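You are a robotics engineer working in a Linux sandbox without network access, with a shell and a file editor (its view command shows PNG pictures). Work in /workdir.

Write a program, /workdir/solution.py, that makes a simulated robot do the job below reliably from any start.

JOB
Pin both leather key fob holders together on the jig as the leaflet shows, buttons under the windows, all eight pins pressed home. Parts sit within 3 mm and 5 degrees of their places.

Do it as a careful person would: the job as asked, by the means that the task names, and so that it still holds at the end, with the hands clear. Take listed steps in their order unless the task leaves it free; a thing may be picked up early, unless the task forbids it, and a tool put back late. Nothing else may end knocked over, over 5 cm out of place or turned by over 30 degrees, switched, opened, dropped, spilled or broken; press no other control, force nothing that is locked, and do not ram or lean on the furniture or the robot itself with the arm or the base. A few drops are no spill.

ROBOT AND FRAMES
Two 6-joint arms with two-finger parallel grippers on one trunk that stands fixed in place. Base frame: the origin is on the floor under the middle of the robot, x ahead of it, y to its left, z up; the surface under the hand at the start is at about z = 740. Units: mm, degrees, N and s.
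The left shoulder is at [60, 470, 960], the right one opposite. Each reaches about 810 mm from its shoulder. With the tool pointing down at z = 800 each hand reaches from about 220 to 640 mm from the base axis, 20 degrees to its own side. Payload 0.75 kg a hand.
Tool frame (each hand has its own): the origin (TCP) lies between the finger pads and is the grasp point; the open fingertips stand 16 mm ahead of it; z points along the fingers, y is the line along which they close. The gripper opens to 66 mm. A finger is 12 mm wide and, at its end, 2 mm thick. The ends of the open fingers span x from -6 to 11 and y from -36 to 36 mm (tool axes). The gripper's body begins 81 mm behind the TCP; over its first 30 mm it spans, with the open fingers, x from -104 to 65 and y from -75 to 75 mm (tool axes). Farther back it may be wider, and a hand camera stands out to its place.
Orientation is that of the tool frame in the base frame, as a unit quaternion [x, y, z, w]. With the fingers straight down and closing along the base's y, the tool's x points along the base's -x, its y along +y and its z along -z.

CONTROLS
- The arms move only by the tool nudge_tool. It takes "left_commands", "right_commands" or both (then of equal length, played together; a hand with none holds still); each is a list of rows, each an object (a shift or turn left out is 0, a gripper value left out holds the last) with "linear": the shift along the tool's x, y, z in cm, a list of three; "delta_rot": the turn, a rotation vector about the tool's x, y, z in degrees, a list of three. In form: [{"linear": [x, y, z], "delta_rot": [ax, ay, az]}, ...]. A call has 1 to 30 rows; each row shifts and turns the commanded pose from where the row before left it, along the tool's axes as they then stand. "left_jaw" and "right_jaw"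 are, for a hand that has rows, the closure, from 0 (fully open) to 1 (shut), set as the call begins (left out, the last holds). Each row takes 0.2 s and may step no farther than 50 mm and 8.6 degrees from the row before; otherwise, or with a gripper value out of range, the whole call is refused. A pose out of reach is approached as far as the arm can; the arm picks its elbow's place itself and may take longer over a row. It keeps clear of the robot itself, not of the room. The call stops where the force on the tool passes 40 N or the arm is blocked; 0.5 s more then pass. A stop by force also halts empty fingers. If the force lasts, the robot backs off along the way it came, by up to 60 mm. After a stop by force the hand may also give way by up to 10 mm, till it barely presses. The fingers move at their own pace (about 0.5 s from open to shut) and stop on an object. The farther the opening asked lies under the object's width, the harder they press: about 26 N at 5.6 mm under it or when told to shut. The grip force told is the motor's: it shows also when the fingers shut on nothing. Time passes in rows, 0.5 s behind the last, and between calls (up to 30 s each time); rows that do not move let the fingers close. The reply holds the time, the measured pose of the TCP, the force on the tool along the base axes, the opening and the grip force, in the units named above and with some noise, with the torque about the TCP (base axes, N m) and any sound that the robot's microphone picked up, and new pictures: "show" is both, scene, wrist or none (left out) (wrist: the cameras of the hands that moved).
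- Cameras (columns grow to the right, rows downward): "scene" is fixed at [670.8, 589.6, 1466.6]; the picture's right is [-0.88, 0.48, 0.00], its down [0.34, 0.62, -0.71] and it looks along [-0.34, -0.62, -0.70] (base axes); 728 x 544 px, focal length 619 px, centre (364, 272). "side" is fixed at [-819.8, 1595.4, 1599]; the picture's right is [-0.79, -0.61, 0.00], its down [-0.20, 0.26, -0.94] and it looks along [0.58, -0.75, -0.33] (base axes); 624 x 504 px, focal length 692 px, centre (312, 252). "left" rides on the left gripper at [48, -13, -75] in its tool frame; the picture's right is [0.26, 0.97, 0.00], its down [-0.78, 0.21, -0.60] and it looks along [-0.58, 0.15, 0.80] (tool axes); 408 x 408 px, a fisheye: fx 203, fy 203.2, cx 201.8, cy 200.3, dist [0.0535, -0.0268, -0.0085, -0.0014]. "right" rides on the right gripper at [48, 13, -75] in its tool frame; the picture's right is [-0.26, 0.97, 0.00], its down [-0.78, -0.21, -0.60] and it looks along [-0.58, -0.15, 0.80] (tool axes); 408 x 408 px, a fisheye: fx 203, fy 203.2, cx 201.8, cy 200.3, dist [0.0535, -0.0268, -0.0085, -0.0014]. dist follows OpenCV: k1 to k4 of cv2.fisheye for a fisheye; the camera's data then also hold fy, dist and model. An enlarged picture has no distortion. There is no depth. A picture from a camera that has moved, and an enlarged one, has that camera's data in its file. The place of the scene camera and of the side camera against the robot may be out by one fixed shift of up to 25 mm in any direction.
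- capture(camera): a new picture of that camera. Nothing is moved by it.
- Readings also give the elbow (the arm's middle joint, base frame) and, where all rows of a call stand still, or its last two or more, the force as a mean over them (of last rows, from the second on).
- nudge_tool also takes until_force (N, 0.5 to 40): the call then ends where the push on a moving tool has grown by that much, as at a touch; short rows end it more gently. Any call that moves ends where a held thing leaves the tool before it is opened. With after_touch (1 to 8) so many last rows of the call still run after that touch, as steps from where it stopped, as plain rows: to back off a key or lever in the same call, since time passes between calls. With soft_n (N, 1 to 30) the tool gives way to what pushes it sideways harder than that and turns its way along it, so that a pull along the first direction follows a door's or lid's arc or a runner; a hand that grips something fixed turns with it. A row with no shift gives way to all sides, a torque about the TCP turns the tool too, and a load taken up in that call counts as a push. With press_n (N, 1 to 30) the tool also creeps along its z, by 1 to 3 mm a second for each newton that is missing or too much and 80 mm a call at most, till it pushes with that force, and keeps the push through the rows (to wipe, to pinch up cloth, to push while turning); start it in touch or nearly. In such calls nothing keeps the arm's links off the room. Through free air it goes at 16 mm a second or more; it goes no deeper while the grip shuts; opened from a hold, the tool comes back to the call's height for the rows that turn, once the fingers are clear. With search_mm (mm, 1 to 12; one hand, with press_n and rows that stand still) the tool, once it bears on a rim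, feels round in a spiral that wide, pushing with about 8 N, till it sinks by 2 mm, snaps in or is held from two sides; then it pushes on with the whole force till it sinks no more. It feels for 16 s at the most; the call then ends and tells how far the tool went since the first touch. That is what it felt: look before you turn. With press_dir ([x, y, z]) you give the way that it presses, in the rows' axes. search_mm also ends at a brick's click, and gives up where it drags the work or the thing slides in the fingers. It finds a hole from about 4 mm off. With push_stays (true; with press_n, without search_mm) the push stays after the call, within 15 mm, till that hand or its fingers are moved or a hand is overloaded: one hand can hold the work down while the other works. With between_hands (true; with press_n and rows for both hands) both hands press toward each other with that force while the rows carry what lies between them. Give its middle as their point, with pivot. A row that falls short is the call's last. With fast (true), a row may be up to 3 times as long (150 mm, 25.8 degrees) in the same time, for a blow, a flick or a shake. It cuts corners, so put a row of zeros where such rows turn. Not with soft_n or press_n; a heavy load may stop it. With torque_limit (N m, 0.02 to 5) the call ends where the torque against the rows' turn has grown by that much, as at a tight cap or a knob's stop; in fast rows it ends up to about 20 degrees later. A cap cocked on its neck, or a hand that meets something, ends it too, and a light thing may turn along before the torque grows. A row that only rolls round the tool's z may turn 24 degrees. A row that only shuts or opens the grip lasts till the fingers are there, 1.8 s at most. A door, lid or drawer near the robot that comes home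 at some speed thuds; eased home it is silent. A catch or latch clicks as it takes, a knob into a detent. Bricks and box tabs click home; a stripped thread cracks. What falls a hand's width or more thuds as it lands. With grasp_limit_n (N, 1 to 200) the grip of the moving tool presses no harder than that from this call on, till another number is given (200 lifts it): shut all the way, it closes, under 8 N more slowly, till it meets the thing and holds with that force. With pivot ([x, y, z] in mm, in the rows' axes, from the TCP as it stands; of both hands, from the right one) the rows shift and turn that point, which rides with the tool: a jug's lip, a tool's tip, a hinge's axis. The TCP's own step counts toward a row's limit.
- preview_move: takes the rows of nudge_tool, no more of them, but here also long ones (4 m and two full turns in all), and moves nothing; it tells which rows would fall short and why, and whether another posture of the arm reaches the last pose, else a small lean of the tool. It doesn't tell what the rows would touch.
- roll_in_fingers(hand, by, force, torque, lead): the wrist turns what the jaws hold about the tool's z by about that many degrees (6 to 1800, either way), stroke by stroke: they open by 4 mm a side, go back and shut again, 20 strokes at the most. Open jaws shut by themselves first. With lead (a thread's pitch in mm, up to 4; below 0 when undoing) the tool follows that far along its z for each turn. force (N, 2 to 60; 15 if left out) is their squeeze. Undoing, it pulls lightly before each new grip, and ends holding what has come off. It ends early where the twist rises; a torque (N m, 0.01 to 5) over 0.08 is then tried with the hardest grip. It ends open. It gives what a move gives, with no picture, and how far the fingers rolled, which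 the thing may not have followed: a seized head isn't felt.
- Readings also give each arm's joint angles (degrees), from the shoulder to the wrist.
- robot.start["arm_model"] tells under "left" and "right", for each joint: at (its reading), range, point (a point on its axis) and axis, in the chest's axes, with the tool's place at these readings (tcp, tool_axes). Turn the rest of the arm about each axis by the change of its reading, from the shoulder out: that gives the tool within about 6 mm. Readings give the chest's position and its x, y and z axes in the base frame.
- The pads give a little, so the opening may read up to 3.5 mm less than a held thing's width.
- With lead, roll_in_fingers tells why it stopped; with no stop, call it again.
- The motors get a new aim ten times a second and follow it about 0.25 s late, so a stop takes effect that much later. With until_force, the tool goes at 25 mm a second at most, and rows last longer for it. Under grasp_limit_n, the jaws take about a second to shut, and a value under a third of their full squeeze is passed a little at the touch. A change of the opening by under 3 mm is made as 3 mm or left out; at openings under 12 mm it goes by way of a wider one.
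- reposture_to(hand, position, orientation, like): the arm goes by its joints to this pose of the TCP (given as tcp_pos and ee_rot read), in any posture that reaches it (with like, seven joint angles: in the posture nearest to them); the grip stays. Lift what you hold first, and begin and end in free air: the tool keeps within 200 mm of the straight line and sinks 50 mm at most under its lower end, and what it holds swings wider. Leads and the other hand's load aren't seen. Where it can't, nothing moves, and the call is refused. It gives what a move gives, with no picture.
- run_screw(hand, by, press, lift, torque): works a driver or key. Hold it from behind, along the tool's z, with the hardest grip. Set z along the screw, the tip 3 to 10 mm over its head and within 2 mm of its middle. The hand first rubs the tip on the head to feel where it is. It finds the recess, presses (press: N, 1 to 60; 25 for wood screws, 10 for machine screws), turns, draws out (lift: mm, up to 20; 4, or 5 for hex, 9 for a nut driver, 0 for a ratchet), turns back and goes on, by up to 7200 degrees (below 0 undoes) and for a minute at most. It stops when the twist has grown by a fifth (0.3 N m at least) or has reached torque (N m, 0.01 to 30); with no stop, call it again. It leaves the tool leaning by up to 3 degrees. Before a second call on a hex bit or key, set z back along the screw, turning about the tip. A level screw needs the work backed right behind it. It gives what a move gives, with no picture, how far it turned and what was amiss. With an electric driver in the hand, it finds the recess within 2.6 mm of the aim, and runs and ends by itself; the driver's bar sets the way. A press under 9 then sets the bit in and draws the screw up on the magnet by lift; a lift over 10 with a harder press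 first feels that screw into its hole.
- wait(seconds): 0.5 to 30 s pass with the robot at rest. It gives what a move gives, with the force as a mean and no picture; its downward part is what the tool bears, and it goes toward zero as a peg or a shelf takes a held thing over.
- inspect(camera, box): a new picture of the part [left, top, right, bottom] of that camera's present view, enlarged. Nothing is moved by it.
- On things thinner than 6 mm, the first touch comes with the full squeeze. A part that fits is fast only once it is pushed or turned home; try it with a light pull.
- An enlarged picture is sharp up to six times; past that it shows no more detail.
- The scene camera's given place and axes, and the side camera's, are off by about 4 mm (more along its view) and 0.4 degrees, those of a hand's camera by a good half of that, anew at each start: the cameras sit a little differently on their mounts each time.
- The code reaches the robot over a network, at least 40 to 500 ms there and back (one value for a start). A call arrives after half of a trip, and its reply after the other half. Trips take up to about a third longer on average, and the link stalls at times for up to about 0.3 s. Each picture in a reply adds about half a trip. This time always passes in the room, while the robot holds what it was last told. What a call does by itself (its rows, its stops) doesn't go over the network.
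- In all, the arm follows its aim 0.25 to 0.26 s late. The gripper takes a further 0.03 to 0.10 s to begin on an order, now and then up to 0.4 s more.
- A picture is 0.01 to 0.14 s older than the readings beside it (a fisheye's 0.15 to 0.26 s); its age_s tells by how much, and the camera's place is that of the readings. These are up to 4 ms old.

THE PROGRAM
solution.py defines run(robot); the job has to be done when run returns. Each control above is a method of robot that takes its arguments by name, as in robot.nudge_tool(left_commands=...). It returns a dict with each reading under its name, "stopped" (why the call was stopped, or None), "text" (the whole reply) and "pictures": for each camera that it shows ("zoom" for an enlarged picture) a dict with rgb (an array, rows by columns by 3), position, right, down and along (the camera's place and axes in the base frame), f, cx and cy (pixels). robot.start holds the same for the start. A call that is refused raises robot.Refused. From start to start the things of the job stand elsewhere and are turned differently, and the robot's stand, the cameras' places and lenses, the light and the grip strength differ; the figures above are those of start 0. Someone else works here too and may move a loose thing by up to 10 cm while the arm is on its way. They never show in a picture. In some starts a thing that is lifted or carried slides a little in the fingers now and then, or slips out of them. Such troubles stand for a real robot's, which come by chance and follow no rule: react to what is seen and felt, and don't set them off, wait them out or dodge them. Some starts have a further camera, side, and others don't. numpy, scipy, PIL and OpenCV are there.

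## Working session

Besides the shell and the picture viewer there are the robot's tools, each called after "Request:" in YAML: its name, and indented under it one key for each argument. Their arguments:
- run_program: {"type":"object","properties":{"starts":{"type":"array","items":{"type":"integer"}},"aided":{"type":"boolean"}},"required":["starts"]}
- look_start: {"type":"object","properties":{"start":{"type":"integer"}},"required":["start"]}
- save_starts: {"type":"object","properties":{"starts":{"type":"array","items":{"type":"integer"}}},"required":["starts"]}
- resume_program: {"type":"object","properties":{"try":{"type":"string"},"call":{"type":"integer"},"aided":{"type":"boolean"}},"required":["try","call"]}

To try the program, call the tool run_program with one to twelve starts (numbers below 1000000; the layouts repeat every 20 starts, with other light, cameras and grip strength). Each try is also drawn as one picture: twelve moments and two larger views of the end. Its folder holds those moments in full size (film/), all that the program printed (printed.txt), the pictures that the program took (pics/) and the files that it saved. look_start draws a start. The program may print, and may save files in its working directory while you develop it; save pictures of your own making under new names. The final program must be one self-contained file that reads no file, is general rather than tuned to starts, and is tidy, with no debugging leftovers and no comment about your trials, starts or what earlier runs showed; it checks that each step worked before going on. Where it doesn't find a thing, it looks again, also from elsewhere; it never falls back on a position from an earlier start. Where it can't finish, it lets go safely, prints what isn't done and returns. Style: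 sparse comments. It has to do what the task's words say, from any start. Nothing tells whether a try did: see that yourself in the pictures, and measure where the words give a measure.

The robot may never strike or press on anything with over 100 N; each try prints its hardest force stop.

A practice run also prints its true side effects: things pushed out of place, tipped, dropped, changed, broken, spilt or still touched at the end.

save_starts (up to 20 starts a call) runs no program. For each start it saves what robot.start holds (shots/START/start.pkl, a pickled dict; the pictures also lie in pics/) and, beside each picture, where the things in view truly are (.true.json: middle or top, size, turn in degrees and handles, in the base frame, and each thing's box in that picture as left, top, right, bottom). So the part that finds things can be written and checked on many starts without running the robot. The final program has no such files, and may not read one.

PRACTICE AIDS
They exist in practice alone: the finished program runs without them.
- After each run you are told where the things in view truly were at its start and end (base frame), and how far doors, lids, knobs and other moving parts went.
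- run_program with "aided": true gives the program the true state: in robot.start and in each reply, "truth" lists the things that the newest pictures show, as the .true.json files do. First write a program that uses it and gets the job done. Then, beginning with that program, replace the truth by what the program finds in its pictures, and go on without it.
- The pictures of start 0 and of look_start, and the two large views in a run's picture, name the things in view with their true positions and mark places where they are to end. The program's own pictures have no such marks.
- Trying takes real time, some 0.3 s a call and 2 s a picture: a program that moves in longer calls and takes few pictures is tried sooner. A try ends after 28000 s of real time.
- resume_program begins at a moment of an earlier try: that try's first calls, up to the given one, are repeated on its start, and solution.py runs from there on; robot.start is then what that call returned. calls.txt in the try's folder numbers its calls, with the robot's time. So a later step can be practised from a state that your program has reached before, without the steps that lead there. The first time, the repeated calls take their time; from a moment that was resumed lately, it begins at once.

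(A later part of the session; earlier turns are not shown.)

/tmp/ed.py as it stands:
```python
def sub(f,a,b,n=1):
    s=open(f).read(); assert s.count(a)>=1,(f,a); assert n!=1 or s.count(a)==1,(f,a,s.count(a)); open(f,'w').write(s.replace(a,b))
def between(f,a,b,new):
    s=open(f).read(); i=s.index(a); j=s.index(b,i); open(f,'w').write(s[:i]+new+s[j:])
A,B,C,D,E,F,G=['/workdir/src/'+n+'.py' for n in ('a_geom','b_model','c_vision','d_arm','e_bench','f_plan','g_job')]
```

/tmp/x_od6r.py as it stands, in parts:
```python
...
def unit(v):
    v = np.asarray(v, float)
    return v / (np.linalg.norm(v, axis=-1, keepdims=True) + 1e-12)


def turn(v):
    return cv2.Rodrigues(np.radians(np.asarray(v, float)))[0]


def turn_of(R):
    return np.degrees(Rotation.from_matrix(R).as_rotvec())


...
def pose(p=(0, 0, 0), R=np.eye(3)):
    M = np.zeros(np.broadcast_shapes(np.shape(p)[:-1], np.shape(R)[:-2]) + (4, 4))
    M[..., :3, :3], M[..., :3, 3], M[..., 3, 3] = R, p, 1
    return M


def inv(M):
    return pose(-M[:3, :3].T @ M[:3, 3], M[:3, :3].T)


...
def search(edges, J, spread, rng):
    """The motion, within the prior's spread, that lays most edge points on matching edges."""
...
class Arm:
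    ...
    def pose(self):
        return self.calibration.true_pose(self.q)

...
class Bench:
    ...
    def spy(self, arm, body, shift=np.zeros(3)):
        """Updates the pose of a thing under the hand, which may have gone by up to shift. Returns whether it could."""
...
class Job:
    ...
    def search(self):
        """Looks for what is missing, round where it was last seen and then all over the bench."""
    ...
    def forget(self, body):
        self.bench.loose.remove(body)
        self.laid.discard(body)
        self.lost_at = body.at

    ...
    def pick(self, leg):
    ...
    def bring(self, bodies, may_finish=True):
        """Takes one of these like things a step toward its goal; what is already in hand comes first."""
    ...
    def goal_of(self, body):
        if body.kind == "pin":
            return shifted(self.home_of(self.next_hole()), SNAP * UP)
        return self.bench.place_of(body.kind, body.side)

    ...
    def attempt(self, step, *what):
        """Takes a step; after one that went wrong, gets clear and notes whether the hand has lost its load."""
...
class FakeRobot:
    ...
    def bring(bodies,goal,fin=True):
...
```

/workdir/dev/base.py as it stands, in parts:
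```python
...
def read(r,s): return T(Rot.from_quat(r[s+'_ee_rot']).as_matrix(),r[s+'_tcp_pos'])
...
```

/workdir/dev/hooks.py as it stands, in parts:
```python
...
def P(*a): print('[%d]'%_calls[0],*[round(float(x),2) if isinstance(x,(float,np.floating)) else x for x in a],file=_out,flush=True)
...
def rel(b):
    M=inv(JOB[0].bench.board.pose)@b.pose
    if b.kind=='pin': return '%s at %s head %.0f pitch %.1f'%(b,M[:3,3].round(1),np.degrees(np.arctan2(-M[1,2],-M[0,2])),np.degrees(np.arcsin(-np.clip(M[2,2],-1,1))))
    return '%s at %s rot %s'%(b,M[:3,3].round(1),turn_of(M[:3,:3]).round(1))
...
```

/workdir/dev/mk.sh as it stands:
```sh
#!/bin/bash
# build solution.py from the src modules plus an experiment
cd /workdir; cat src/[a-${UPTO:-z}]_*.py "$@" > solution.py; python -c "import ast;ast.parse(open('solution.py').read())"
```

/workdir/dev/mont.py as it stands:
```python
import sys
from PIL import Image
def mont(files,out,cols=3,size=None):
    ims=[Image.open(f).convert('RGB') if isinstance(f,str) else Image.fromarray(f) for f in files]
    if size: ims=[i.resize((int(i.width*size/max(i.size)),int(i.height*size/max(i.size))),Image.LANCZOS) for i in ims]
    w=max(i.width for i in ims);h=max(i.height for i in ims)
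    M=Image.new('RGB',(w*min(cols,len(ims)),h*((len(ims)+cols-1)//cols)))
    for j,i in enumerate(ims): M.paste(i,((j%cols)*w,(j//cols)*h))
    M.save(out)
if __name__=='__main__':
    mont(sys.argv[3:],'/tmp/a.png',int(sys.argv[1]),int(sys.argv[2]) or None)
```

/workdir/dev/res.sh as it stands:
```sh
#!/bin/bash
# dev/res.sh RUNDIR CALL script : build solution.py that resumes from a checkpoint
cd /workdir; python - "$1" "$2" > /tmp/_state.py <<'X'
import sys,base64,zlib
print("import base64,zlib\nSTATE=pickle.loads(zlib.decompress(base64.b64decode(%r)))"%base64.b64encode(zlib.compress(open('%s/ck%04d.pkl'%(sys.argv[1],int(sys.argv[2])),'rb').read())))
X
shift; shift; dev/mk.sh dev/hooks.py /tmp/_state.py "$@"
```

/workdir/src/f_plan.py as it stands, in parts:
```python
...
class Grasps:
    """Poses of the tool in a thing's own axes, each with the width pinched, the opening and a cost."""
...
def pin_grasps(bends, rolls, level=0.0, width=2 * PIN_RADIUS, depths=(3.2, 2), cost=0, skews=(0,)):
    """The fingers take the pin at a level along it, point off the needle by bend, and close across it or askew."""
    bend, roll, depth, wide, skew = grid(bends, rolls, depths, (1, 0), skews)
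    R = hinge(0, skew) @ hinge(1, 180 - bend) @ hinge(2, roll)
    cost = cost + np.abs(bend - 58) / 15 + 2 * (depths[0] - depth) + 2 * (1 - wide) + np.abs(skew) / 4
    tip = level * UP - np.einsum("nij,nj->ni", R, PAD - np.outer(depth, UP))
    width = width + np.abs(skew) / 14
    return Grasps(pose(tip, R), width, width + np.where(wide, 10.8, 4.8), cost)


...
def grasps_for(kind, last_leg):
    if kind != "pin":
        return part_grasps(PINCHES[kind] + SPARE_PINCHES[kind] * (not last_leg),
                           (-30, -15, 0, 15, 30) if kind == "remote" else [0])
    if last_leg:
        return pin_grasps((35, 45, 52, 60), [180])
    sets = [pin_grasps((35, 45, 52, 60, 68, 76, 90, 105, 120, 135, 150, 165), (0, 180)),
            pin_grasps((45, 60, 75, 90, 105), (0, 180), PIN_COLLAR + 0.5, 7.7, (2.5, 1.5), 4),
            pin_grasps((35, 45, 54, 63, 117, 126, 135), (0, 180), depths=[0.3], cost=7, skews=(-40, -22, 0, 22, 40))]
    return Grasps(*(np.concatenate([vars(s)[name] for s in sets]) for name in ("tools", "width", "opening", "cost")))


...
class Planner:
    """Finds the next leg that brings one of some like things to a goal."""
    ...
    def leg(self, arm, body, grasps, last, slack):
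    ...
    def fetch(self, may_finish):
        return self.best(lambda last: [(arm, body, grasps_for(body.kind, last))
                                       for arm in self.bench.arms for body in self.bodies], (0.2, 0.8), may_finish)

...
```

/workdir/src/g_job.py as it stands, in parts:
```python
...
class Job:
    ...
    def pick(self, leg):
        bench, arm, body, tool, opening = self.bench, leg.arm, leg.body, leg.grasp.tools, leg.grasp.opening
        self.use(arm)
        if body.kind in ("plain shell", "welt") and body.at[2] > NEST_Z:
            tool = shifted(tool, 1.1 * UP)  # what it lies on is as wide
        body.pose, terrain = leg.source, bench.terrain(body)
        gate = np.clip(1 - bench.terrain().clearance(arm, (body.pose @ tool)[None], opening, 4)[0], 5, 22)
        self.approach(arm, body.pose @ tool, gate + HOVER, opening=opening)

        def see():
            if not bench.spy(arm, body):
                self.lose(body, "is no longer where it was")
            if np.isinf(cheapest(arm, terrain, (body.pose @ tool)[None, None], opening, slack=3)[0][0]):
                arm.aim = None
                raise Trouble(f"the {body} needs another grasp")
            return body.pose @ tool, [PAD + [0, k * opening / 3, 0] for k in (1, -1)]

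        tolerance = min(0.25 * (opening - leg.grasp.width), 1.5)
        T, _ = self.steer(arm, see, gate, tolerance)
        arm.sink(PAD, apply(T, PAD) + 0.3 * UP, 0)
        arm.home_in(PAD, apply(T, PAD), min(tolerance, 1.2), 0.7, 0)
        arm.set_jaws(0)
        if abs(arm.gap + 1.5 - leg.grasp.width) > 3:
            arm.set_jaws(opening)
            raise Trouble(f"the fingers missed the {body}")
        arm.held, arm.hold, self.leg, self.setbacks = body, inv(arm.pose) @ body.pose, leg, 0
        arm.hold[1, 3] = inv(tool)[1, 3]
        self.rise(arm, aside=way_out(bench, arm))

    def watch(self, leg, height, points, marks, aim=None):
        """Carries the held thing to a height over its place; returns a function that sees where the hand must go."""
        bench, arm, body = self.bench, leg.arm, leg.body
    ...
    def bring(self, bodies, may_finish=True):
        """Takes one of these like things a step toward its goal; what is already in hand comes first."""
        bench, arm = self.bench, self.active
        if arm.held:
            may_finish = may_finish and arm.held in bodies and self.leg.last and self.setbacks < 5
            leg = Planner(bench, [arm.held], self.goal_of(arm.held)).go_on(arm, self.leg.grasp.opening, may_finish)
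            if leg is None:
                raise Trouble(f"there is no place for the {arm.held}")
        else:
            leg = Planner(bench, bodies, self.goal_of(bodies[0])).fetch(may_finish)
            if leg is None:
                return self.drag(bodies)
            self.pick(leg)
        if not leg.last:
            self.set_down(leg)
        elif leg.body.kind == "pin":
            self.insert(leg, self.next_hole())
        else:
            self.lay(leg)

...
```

```bash
cd /workdir && grep -v "reg \|sink\|push \|sharp\|steered" runs/047_start31/dbg.txt | cut -c1-190 | head -190
```

```text
[202] SET (35, 45) -40
[202] PICK right brass pin at [-146.6 -135.5  758.1] head 92 pitch 0.1 head 132 tilt 45 camz -0.7 yz -0.0 w 15.06 open 25.86 cost 32.02 last False
[207]     spy [-0.82  0.59 -0.17 -0.06  0.   -0.95] ['0.76/119'] o002_spy.jpg
[214]     spy [ 1.08 -1.07  0.58 -0.16 -0.01  1.43] ['0.70/102'] o003_spy.jpg
[221]     spy [ 0.47 -0.61  0.49 -0.43 -0.02  0.43] ['0.73/108'] o004_spy.jpg
[225]     home_in [ 0.41 -0.3   0.89] -> [ 0.43 -0.29  0.41] 1 calls None
[226]       truth stitching pin [ 335. -150.  757.] yaw -8.0 tilt 85
[226]     jaws 0 0.0 25.0
[227]       truth stitching pin [ 341. -138.  758.] yaw -20.0 tilt 90
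[227]     jaws 25.86 26.1 0.0
[227] TROUBLE Trying again: the fingers missed the brass pin.
[232]     SPYFAIL [0. 0. 0. 0. 0. 0.] ['0.05/8', '0.05/8', '0.05/8', '0.03/5', '0.00/0'] o005_spy.jpg
[232] SPY False brass pin at [-145.8 -136.6  759. ] head 93 pitch -0.5
[232] SET (54, 63) 40
[232] PICK right brass pin at [ 142.  -258.4  746.1] head -61 pitch 0.1 head -57 tilt 21 camz -0.2 yz 0.3 w 15.06 open 25.86 cost 35.2 last False
[237]     spy [ 0.47 -0.5  -0.1   0.35  0.19 -1.21] ['0.83/140'] o006_spy.jpg
[244]     spy [-0.05 -0.11  0.03  0.41  0.21  0.07] ['0.82/123'] o007_spy.jpg
[247]     home_in [-0.17  0.29  0.53] -> [-0.17  0.29  0.53] 0 calls None
[248]       truth stitching pin [ 619. -307.  746.] yaw -158.0 tilt 89
[248]     jaws 0 14.8 31.7
[249]       truth stitching pin [ 610. -309.  769.] yaw 99.0 tilt 79
[249] STOP brass pin [-135.  -39.  758.] head -38 tilt 28 camz -0.5 yz 0.0
[250]       truth stitching pin [350. -78. 791.] yaw -125.0 tilt 91
[251]       truth stitching pin [347. -85. 773.] yaw -124.0 tilt 92
[254]     HOLDFAIL [0. 0. 0. 0. 0. 0.] 0.38/18 gap 10.4 o008_hold.jpg
[255]       truth stitching pin [347. -85. 768.] yaw -124.0 tilt 92
[256]       truth stitching pin [347. -85. 766.] yaw -124.0 tilt 92
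[257]       truth stitching pin [347. -85. 764.] yaw -124.0 tilt 92
[258]       truth stitching pin [348. -86. 762.] yaw -124.0 tilt 92
[259]       truth stitching pin [348. -87. 760.] yaw -123.0 tilt 92
[260]       truth stitching pin [348. -87. 758.] yaw -129.0 tilt 90
[260]     jaws 25.86 25.5 0.0
[264]     SPYFAIL [0. 0. 0. 0. 0. 0.] ['0.23/34', '0.22/33', '0.21/31', '0.16/25', '0.20/30', '0.37/65', '0.38/68', '0.16/26', '0.17/24', '0.34/41', '0.48/87'] o009_spy.jpg
[264] SPY False brass pin at [-134.8  -41.8  758.1] head 1 pitch -0.0
[264] SET (117, 126) 22
[264] PICK right brass pin at [ -42.  -190.6  758.1] head 102 pitch -0.1 head -100 tilt 27 camz -0.5 yz 0.0 w 13.77 open 24.57 cost 29.23 last False
[265]       truth stitching pin [ 351. -196.  758.] yaw 17.0 tilt 90
[268]     spy [ 0.44 -0.08  0.09  0.16  0.03  0.08] ['0.77/138'] o010_spy.jpg
[275]     spy [ 0.19 -0.06  0.06  0.25  0.05  0.03] ['0.69/126'] o011_spy.jpg
[278]     home_in [0.25 0.62 0.03] -> [0.25 0.62 0.03] 0 calls None
[279]       truth stitching pin [ 431. -211.  758.] yaw -13.0 tilt 91
[279]     jaws 0 10.4 31.4
[280]       truth stitching pin [ 431. -211.  782.] yaw -12.0 tilt 91
[280] STOP brass pin [-135.    1.  758.] head 128 tilt 27 camz -0.5 yz 0.0
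[281]       truth stitching pin [351. -75. 797.] yaw 96.0 tilt 103
[282]       truth stitching pin [342. -45. 772.] yaw -143.0 tilt 90
[285]     hold [ 1.17  0.05 -0.69 13.43  1.47 18.52] 0.82/110 gap 10.4 o012_hold.jpg
[286]       truth stitching pin [347. -42. 774.] yaw -113.0 tilt 88
[287]       truth stitching pin [347. -42. 768.] yaw -113.0 tilt 88
[288]       truth stitching pin [347. -42. 764.] yaw -113.0 tilt 88
[289]       truth stitching pin [347. -42. 762.] yaw -112.0 tilt 88
[290]       truth stitching pin [347. -41. 759.] yaw -112.0 tilt 88
[292]       truth stitching pin [347. -42. 758.] yaw -119.0 tilt 90
[292]     jaws 24.57 24.4 0.0
[296]     spy [-0.63  0.    0.01 -0.1  -0.18  0.49] ['0.62/100', '0.66/107'] o013_spy.jpg
[296] SPY True brass pin at [-135.7   -0.1  758.1] head -30 pitch 0.2
[296] SET (135,) -40
[296] PICK right brass pin at [ -83.7 -250.4  758.1] head -103 pitch -0.2 head 116 tilt 45 camz -0.7 yz -0.0 w 15.06 open 25.86 cost 35.03 last False
[300]     spy [ 0.29  0.2   0.08  0.18 -0.05  2.24] ['0.60/105', '0.59/104'] o014_spy.jpg
[307]     spy [ 0.36 -0.78  0.3  -0.36  0.07 -0.21] ['0.62/108', '0.63/112'] o015_spy.jpg
[311]       truth stitching pin [ 385. -299.  758.] yaw -9.0 tilt 90
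[312]     home_in [-2.17  0.08 -0.4 ] -> [ 0.15  0.82 -0.23] 2 calls None
[313]       truth stitching pin [ 394. -296.  758.] yaw 33.0 tilt 90
[313]     jaws 0 10.4 31.9
[314]     jaws 25.86 25.5 0.0
[314] TROUBLE Trying again: the fingers missed the brass pin.
[319]     SPYFAIL [0. 0. 0. 0. 0. 0.] ['0.20/34', '0.19/36', '0.19/35', '0.21/21', '0.31/37'] o016_spy.jpg
[319] SPY False brass pin at [ -83.  -250.9  758.4] head -101 pitch 0.0
[319] SET (63,) 0
[319] PICK right brass pin at [-145.8 -136.6  759. ] head 93 pitch -0.5 head 93 tilt 26 camz -0.4 yz -0.0 w 12.2 open 23.0 cost 20.14 last False
[323]     SPYFAIL [0. 0. 0. 0. 0. 0.] ['0.00/0', '0.01/2', '0.00/0', '0.01/1', '0.05/10'] o017_spy.jpg
[323] TROUBLE Trying again: the brass pin is no longer where it was.
[325] SET (45,) -22
[325] SET (117,) 40
[325] PICK right brass pin at [-135.7   -0.1  758.1] head -30 pitch 0.2 head 110 tilt 27 camz -0.5 yz -0.0 w 15.06 open 25.86 cost 33.84 last False
[329]     spy [-0.22  0.08 -0.12 -0.16 -0.29 -0.94] ['0.72/125'] o018_spy.jpg
[336]     spy [-0.13  0.06 -0.26 -0.19 -0.33 -0.39] ['0.65/119', '0.64/117'] o019_spy.jpg
[340]     home_in [0.85 0.85 1.02] -> [0.13 0.52 0.13] 1 calls None
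[341]       truth stitching pin [339. -46. 758.] yaw -159.0 tilt 90
[341]     jaws 0 10.4 31.9
[342]     jaws 25.86 25.5 0.0
[342] TROUBLE Trying again: the fingers missed the brass pin.
[347]     SPYFAIL [0. 0. 0. 0. 0. 0.] ['0.18/31', '0.16/28', '0.18/31', '0.22/24', '0.20/33', '0.25/34', '0.19/22', '0.21/30', '0.23/27', '0.35/49', '0.35/48'] o020_spy.jpg
[347] SPY False brass pin at [-136.    -0.   757.7] head -31 pitch 0.9
[347] SET (35,) 0
[347] SAYS Not done: the brown welt is not on the jig; the tan window shell is not on the jig; the brown welt is not on the jig; the green window shell is not on the jig; the black remote is
[347] friction [-0.31 -0.55 -0.21 -0.01  0.06  0.01  0.28  0.27  0.35 -0.05 -0.05 -0.1 ]
[347] friction [-0.99  0.56  0.13  0.02  0.09 -0.12  0.14  0.69 -0.23 -0.1   0.04 -0.04]
[347] END cpu 14.2 t 480.7
```

```bash
cd /workdir && python - <<'X'
exec(open('/tmp/ed.py').read())
sub(F,"skews=(-40, -22, 0, 22, 40))]","skews=(-36, -20, 0, 20, 36))]")
sub(F,"""    width = width + np.abs(skew) / 14
    return Grasps(pose(tip, R), width, width + np.where(wide, 10.8, 4.8), cost)
""","""    return Grasps(pose(tip, R), width, width + np.abs(skew) / 12 + np.where(wide, 10.8, 4.8), cost)
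""")
sub(G,"""        arm.hold[1, 3] = inv(tool)[1, 3]
""","""        arm.hold[1, 3] = inv(tool)[1, 3]
        if body.kind == "pin":  # it turns square to the jaws
            axis = arm.hold[:3, 2]
            arm.hold[:3, :3] = turn(np.degrees(np.cross(axis, unit(axis * [1, 0, 1])))) @ arm.hold[:3, :3]
""")
sub(G,"""            self.pick(leg)
        if not leg.last:""","""            self.pick(leg)
            if np.linalg.norm(turn_of((leg.arm.hold @ leg.grasp.tools)[:3, :3])) > 15:
                return self.bring(bodies, may_finish)
        if not leg.last:""")
X
cat > dev/e_skew.py <<'X'
def _work(self):
    b=self.bench; old=grasps_for
    sets=[((35,45),-36),((54,63),36),((117,126),20),((135,),-36),((63,),0),((45,),-20),((117,),36),((35,),0),((126,),0),((54,),-20),((45,),36),((54,),0)]
    for k,(bends,skew) in enumerate(sets):
        mine=pin_grasps(bends,(0,180),depths=[0.3],cost=7,skews=[skew])
        globals()['grasps_for']=lambda kind,l:old(kind,l) if l else mine
        P('SET',bends,skew)
        pins=[p for p in b.pins if abs(p.pose[2,2])<0.1]; pins=pins[k%len(pins):]+pins[:k%len(pins)]
        pin=next((p for p in pins if Planner(b,[p],self.goal_of(p)).fetch(False)),None)
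        if pin is None: continue
        self.attempt(self.bring,[pin],False)
        if self.active.held: self.attempt(self.bring,[pin],False)
        if pin in b.loose:
            ok=b.spy(self.active,pin); P('SPY',ok,rel(pin))
            if not ok: self.forget(pin)
        if self.lost_at is not None: self.search()
Job.work=_work
Job.finish=lambda self:None
X
dev/res.sh runs/042_start31 202 dev/e_skew.py
```

```text
(no output)
```

Request:
resume_program:
  try: "042_start31"
  call: 202
  aided: true

```text
start 31: the program ran to its end; ended at 847 s after 362 calls; force stops 0; side effects: none; picture: runs/048_start31/film.png
truly, at the start (base frame, mm): plain shell middle [505.0, 120.0, 763.0], turned 0.0 degrees; car remote middle [595.0, -29.0, 757.0], turned -75.0 degrees; ring welt middle [488.0, 208.0, 761.0], turned 0.0 degrees; window shell middle [505.0, 296.0, 765.0], turned 0.0 degrees; plain shell middle [505.0, -190.0, 763.0], turned 0.0 degrees; car remote middle [569.0, 44.0, 761.0], turned 21.0 degrees; ring welt middle [489.0, -278.0, 761.0], turned 0.0 degrees; window shell middle [505.0, -366.0, 765.0], turned 0.0 degrees; stitching pin middle [326.0, 348.0, 752.0], turned 74.0 degrees; stitching pin middle [588.0, 301.0, 752.0], turned -28.0 degrees; stitching pin middle [447.0, 348.0, 752.0], turned 98.0 degrees; stitching pin middle [390.0, 331.0, 758.0], turned 26.0 degrees; stitching pin middle [426.0, -212.0, 758.0], turned 12.0 degrees; stitching pin middle [619.0, -306.0, 746.0], turned -152.0 degrees; stitching pin middle [384.0, -299.0, 758.0], turned -13.0 degrees; stitching pin middle [323.0, -157.0, 758.0], turned 2.0 degrees
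truly, at the end (base frame, mm): plain shell middle [460.0, 22.0, 783.0], turned 0.0 degrees; car remote middle [596.0, -29.0, 757.0], turned -76.0 degrees; ring welt middle [488.0, 208.0, 761.0], turned 0.0 degrees; window shell middle [505.0, 296.0, 765.0], turned 0.0 degrees; plain shell middle [460.0, -91.0, 783.0], turned 0.0 degrees; car remote middle [569.0, 44.0, 761.0], turned 21.0 degrees; ring welt middle [489.0, -278.0, 761.0], turned 0.0 degrees; window shell middle [505.0, -366.0, 765.0], turned 0.0 degrees; stitching pin middle [326.0, 349.0, 752.0], turned 74.0 degrees; stitching pin middle [588.0, 301.0, 752.0], turned -49.0 degrees; stitching pin middle [447.0, 348.0, 752.0], turned 95.0 degrees; stitching pin middle [390.0, 331.0, 758.0], turned 26.0 degrees; stitching pin middle [327.0, -101.0, 758.0], turned 31.0 degrees; stitching pin middle [328.0, -48.0, 758.0], turned -29.0 degrees; stitching pin middle [379.0, 94.0, 758.0], turned 120.0 degrees; stitching pin middle [349.0, 5.0, 758.0], turned -90.0 degrees
Trying again: the fingers missed the brass pin.
Trying again: the brass pin is no longer where it was.
Trying again: the brass pin has slid in the fingers.
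Trying again: the brass pin is no longer where it was.
Not done: the brown welt is not on the jig; the tan window shell is not on the jig; the brown welt is not on the jig; the green window shell is not on the jig; the black remote is not on the jig; the blue remote is not on the jig; 8 of the eight pins are not pressed home.
```

```bash
cd /workdir && grep "SET\|PICK\|STOP\|jaws 0\|hold\|HOLD\|SPY\|TROUBLE\|FAILED\|!!" runs/048_start31/dbg.txt | cut -c1-170 | head -120
```

```text
[202] SET (35, 45) -36
[202] PICK right brass pin at [-146.6 -135.5  758.1] head 92 pitch 0.1 head 119 tilt 40 camz -0.6 yz -0.1 w 12.2 open 26.0 cost 31.67 last False
[203]       truth fob holder board [445. -35. 756.] yaw -90.0 tilt 0
[219]     jaws 0 14.8 32.5
[220] TROUBLE Trying again: the fingers missed the brass pin.
[225] SPY True brass pin at [-147.4 -136.4  758.6] head 91 pitch -0.0
[225] SET (54, 63) 36
[225] PICK right brass pin at [ 142.  -258.4  746.1] head -61 pitch 0.1 head -53 tilt 22 camz -0.2 yz 0.3 w 12.2 open 26.0 cost 33.92 last False
[227]       truth fob holder leaflet [746. -66. 873.] yaw -95.0 tilt 0
[244]     jaws 0 10.4 32.1
[245] STOP brass pin [-135.    1.  758.] head -30 tilt 28 camz -0.5 yz 0.0
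[249]     hold [ -0.22   0.02  -1.33   1.2  -10.64   2.63] 0.82/91 gap 10.4 o007_hold.jpg
[263] SPY True brass pin at [-135.4   -0.9  758.2] head -29 pitch -0.0
[263] SET (117, 126) 20
[263] PICK right brass pin at [ -42.  -190.6  758.1] head 102 pitch -0.1 head -98 tilt 27 camz -0.5 yz 0.0 w 12.2 open 24.67 cost 28.78 last False
[277]     jaws 0 10.4 32.1
[278] STOP brass pin [-135.  -39.  758.] head 149 tilt 28 camz -0.5 yz -0.0
[283]     hold [ 0.32  0.09  0.06  0.59 -0.49  1.12] 0.80/104 gap 10.4 o011_hold.jpg
[292] SPY True brass pin at [-135.8  -39.4  758.1] head -31 pitch 0.3
[292] SET (135,) -36
[292] PICK right brass pin at [ -83.7 -250.4  758.1] head -103 pitch -0.2 head 112 tilt 45 camz -0.7 yz -0.0 w 12.2 open 26.0 cost 34.03 last False
[296]     SPYFAIL [0. 0. 0. 0. 0. 0.] ['0.00/0', '0.19/29', '0.08/14', '0.00/0', '0.02/3'] o013_spy.jpg
[296] TROUBLE Trying again: the brass pin is no longer where it was.
[302] SET (63,) 0
[302] PICK right brass pin at [-147.4 -136.4  758.6] head 91 pitch -0.0 head 91 tilt 27 camz -0.5 yz -0.0 w 12.2 open 23.0 cost 20.2 last False
[317]     jaws 0 10.4 31.8
[318] STOP brass pin [-135.   41.  758.] head -0 tilt 28 camz -0.5 yz -0.0
[322]     hold [ 0.32  0.18 -0.03  0.14  0.88  0.05] 0.81/78 gap 10.4 o017_hold.jpg
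[332] SPY True brass pin at [-134.9   39.8  757.9] head 1 pitch -0.4
[332] SET (45,) -20
[332] PICK left brass pin at [-135.4   -0.9  758.2] head -29 pitch -0.0 head -20 tilt 42 camz -0.7 yz -0.2 w 12.2 open 24.67 cost 30.8 last False
[354]     jaws 0 10.4 32.3
[355] STOP brass pin [-104.  121.  758.] head -121 tilt 46 camz -0.7 yz -0.0
[360]     hold [ 0.39 -0.05 -0.07 -0.99 -4.21 -0.95] 0.76/52 gap 10.4 o021_hold.jpg
[370] SPY True brass pin at [-107.3  119.   758.5] head -118 pitch -0.3
[370] SET (117,) 36
[370] PICK right brass pin at [-135.8  -39.4  758.1] head -31 pitch 0.3 head 112 tilt 27 camz -0.5 yz -0.0 w 12.2 open 26.0 cost 32.75 last False
[386]     jaws 0 10.4 32.1
[387] STOP brass pin [-135.    1.  758.] head 149 tilt 28 camz -0.5 yz 0.0
[391]     hold [ 3.23 -0.01 -0.24  0.84 -3.67  2.07] 0.77/108 gap 10.4 o025_hold.jpg
[400] SPY True brass pin at [-134.3   -1.5  758.1] head -35 pitch -0.1
[400] SET (35,) 0
[400] PICK left brass pin at [-107.3  119.   758.5] head -118 pitch -0.3 head -118 tilt 55 camz -0.8 yz -0.0 w 12.2 open 23.0 cost 22.54 last False
[427]     jaws 0 10.4 32.2
[428] STOP brass pin [-74. 160. 758.] head 30 tilt 55 camz -0.8 yz 0.0
[433]     hold [-0.41 -0.06  2.78  0.36  4.14  0.95] 0.54/31 gap 10.4 o030_hold.jpg
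[433] TROUBLE Trying again: the brass pin has slid in the fingers.
[435] STOP brass pin [-73. 320. 758.] head -90 tilt 60 camz -0.9 yz -0.0
[440]     hold [-0.76  0.41  3.39 -3.14  4.34 -1.81] 0.66/35 gap 10.4 o031_hold.jpg
[451] SPY True brass pin at [-75.3 321.4 758.1] head -92 pitch -0.1
[451] SET (126,) 0
[451] PICK left brass pin at [-75.3 321.4 758.1] head -92 pitch -0.1 head 87 tilt 36 camz -0.6 yz -0.0 w 12.2 open 23.0 cost 24.44 last False
[456]     SPYFAIL [0. 0. 0. 0. 0. 0.] ['0.43/70', '0.44/71', '0.42/68', '0.51/46', '0.43/64', '0.50/61', '0.40/34', '0.55/51', '0.42/41', '0.41/42', '0.38/40'] o033_spy.j
[456] TROUBLE Trying again: the brass pin is no longer where it was.
[463] SET (54,) -20
[463] PICK right brass pin at [-134.3   -1.5  758.1] head -35 pitch -0.1 head -15 tilt 36 camz -0.6 yz 0.0 w 12.2 open 24.67 cost 25.1 last False
[483]     jaws 0 10.4 32.0
[484] STOP brass pin [-135.  -79.  758.] head 119 tilt 36 camz -0.6 yz -0.0
[489]     hold [ 0.05  0.22 -0.41 -0.26 -0.24 -0.47] 0.73/66 gap 10.4 o037_hold.jpg
[498] SPY True brass pin at [-136.1  -78.9  758.3] head 121 pitch 0.2
[498] SET (45,) 36
[498] PICK right brass pin at [ -56.  -332.8  758. ] head -87 pitch 0.1 head -123 tilt 45 camz -0.7 yz 0.0 w 12.2 open 26.0 cost 30.05 last False
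[513]     jaws 0 10.4 31.5
[514] STOP brass pin [-104.  121.  758.] head 29 tilt 46 camz -0.7 yz 0.0
[519]     hold [-0.73 -0.03  0.21  3.39 -1.14  3.54] 0.90/65 gap 10.4 o041_hold.jpg
[530] SPY True brass pin at [-104.1  121.5  758.6] head 30 pitch -0.1
[530] SET (54,) 0
[530] PICK left brass pin at [-75.2 320.5 758.1] head -92 pitch -0.0 head -92 tilt 36 camz -0.6 yz 0.0 w 12.2 open 23.0 cost 20.06 last False
[548]     jaws 0 10.4 32.1
[549] STOP brass pin [-135.    1.  758.] head -120 tilt 36 camz -0.6 yz 0.0
[553]     hold [ 0.17 -0.01 -0.07 -0.51  0.12 -0.78] 0.73/59 gap 10.4 o045_hold.jpg
[564] SPY True brass pin at [-135.1   -0.6  758.2] head -119 pitch -0.5
```

```bash
cd /workdir && python - <<'X'
exec(open('/tmp/ed.py').read())
sub(G,"""        if abs(arm.gap + 1.5 - leg.grasp.width) > 3:
""","""        if not leg.grasp.width - 4.5 < arm.gap < max(leg.grasp.width + 1.5, opening - 9):
""")
sub(G,"""        if body.kind == "pin":  # it turns square to the jaws
""","""        if body.kind == "pin" and arm.gap < leg.grasp.width:  # it has turned square to the jaws
""")
X
grep -n "SPYFAIL" runs/048_start31/dbg.txt | cut -c1-260; sed -n '/^\[451\] SET/,/^\[463\]/p' runs/048_start31/dbg.txt | cut -c1-200; python dev/mont.py 3 480 runs/048_start31/o013_spy.jpg runs/048_start31/o032_spy.jpg runs/048_start31/o033_spy.jpg
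```

```text
83:[296]     SPYFAIL [0. 0. 0. 0. 0. 0.] ['0.00/0', '0.19/29', '0.08/14', '0.00/0', '0.02/3'] o013_spy.jpg
212:[456]     SPYFAIL [0. 0. 0. 0. 0. 0.] ['0.43/70', '0.44/71', '0.42/68', '0.51/46', '0.43/64', '0.50/61', '0.40/34', '0.55/51', '0.42/41', '0.41/42', '0.38/40'] o033_spy.jpg
[451] SET (126,) 0
[451] PICK left brass pin at [-75.3 321.4 758.1] head -92 pitch -0.1 head 87 tilt 36 camz -0.6 yz -0.0 w 12.2 open 23.0 cost 24.44 last False
[455]     reg left [-0.46 -0.21  0.    0.06  0.14  0.02] 0.89/208 
[456]     SPYFAIL [0. 0. 0. 0. 0. 0.] ['0.43/70', '0.44/71', '0.42/68', '0.51/46', '0.43/64', '0.50/61', '0.40/34', '0.55/51', '0.42/41', '0.41/42', '0.38/40'] o033_spy.jpg
[456] TROUBLE Trying again: the brass pin is no longer where it was.
[458]   hover left [-95. 321. 960.]
[462]     reg left [-0.09  0.16 -0.27  0.03  0.01  0.05] 0.85/557 
[463]  confirm True brass pin at [-75.2 320.5 758.1] head -92 pitch -0.0 0.79/94 o034_conf.jpg
```

View /tmp/a.png

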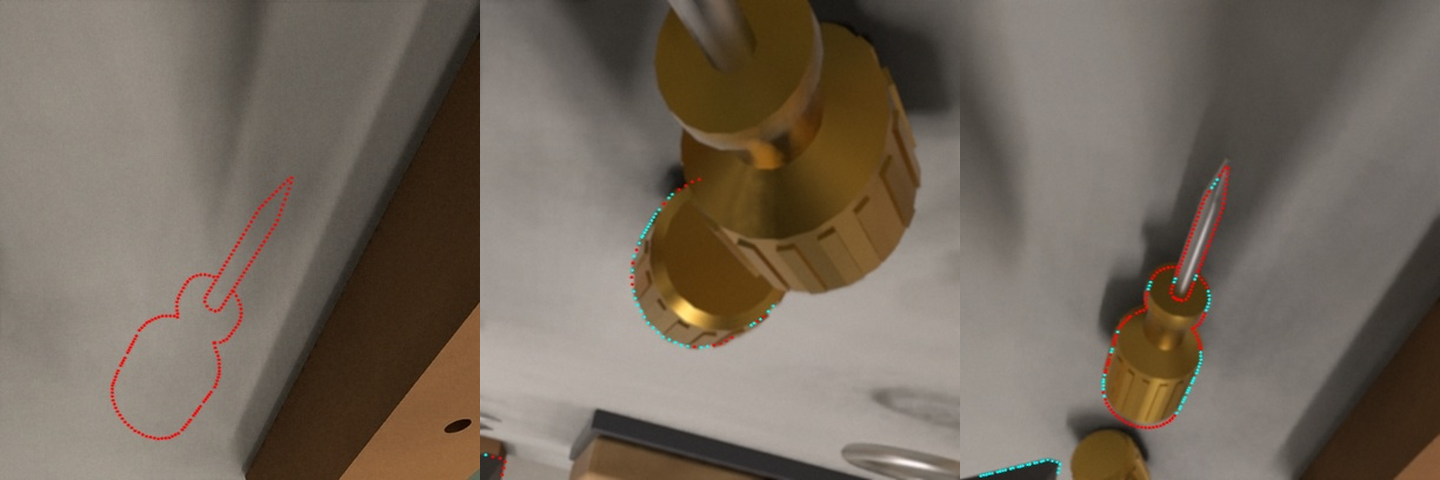

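```bash
cd /workdir && awk 'length > 120 {print FILENAME": "FNR": "length}' src/*.py; dev/mk.sh; python dev/lint.py solution.py | head -20; rm -rf /tmp/src_049; cp -r src /tmp/src_049; grep -n "#" solution.py | grep -v "# ------" | cut -c1-170; wc solution.py
```

```text
unused param ys box
unused param zs box
unused local M slide
unused param without terrain
unused param skip look
unused local view confirm
unused local name genexpr
unused param last lambda
unused param last lambda
unused local ways way_out
unused param earlier plan_drag
unused local top plan_drag
unused local across plan_drag
unused local start rise
unused param left lambda
unused local nest check_stack
unused param left lambda
unused globals {'run'}
unused attrs ['__getitem__', '__init__', '__len__', '__str__']
foreign attrs ['Refused', 'T', 'all', 'any', 'append', 'argmax', 'argmin', 'as_matrix', 'as_rotvec', 'astype', 'capture', 'cholesky', 'clear', 'copy', 'default_rng', 'discard', 'equations', 'flat', 'from_matrix', 'from_quat', 'get', 'index', 'inspect', 'inv', 'items', 'join', 'keys', 'magnitude', 'max', 'mean', 'min', 'norm', 'nudge_tool', 'permutation', 'pop', 'ravel', 'reduce', 'remove', 'reshape', 'round', 'simplices', 'solve', 'standard_normal', 'start', 'sum', 'svd', 'tolist', 'update', 'values', 'wait']
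116:# Colours as a share of the board's.
133:PAD = np.array([3.5, 0.0, 16.0])  # middle of the fingertips' ends, in tool axes
729:        self.high[1] += 3  # the shoulder works well right up to its limit
838:    STIFFNESS = np.array([3000, 4700, 3900, 2700, 2700, 2700])  # N mm for each degree
899:        self.aim, self.snags = None, []  # the pose being made for, and those at which something went wrong
969:                waypoints += 2 * waypoints[-1:] + self.line(command, q - take_up, 45)  # dwell, then take up the play
1128:    # ---- pictures
1202:    # ---- finding things
1343:# A pinch: its middle (x, y), the fingers' turn, how far they may go along, the width, the opening, their lowest
1344:# corner's height and a cost. The spare ones only serve to get a part out of a tight place.
1642:# For each part: how high over its place it is lined up, and how far aside it may be let go and may lie.
1647:SNAP = 4.5  # the last of a pin's way, which takes a firm push
1665:    # ---- looking about
1746:    # ---- steering
1804:    # ---- picking up and putting down
1810:            tool = shifted(tool, 1.1 * UP)  # what it lies on is as wide
1833:        if body.kind == "pin" and arm.gap < leg.grasp.width:  # it has turned square to the jaws
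1896:                break  # the arm is stiff this way, and would press hard
1928:    # ---- stacking the parts
1986:    # ---- pinning
2059:    # ---- the leaflet's steps
  2135  13039 103542 solution.py
```

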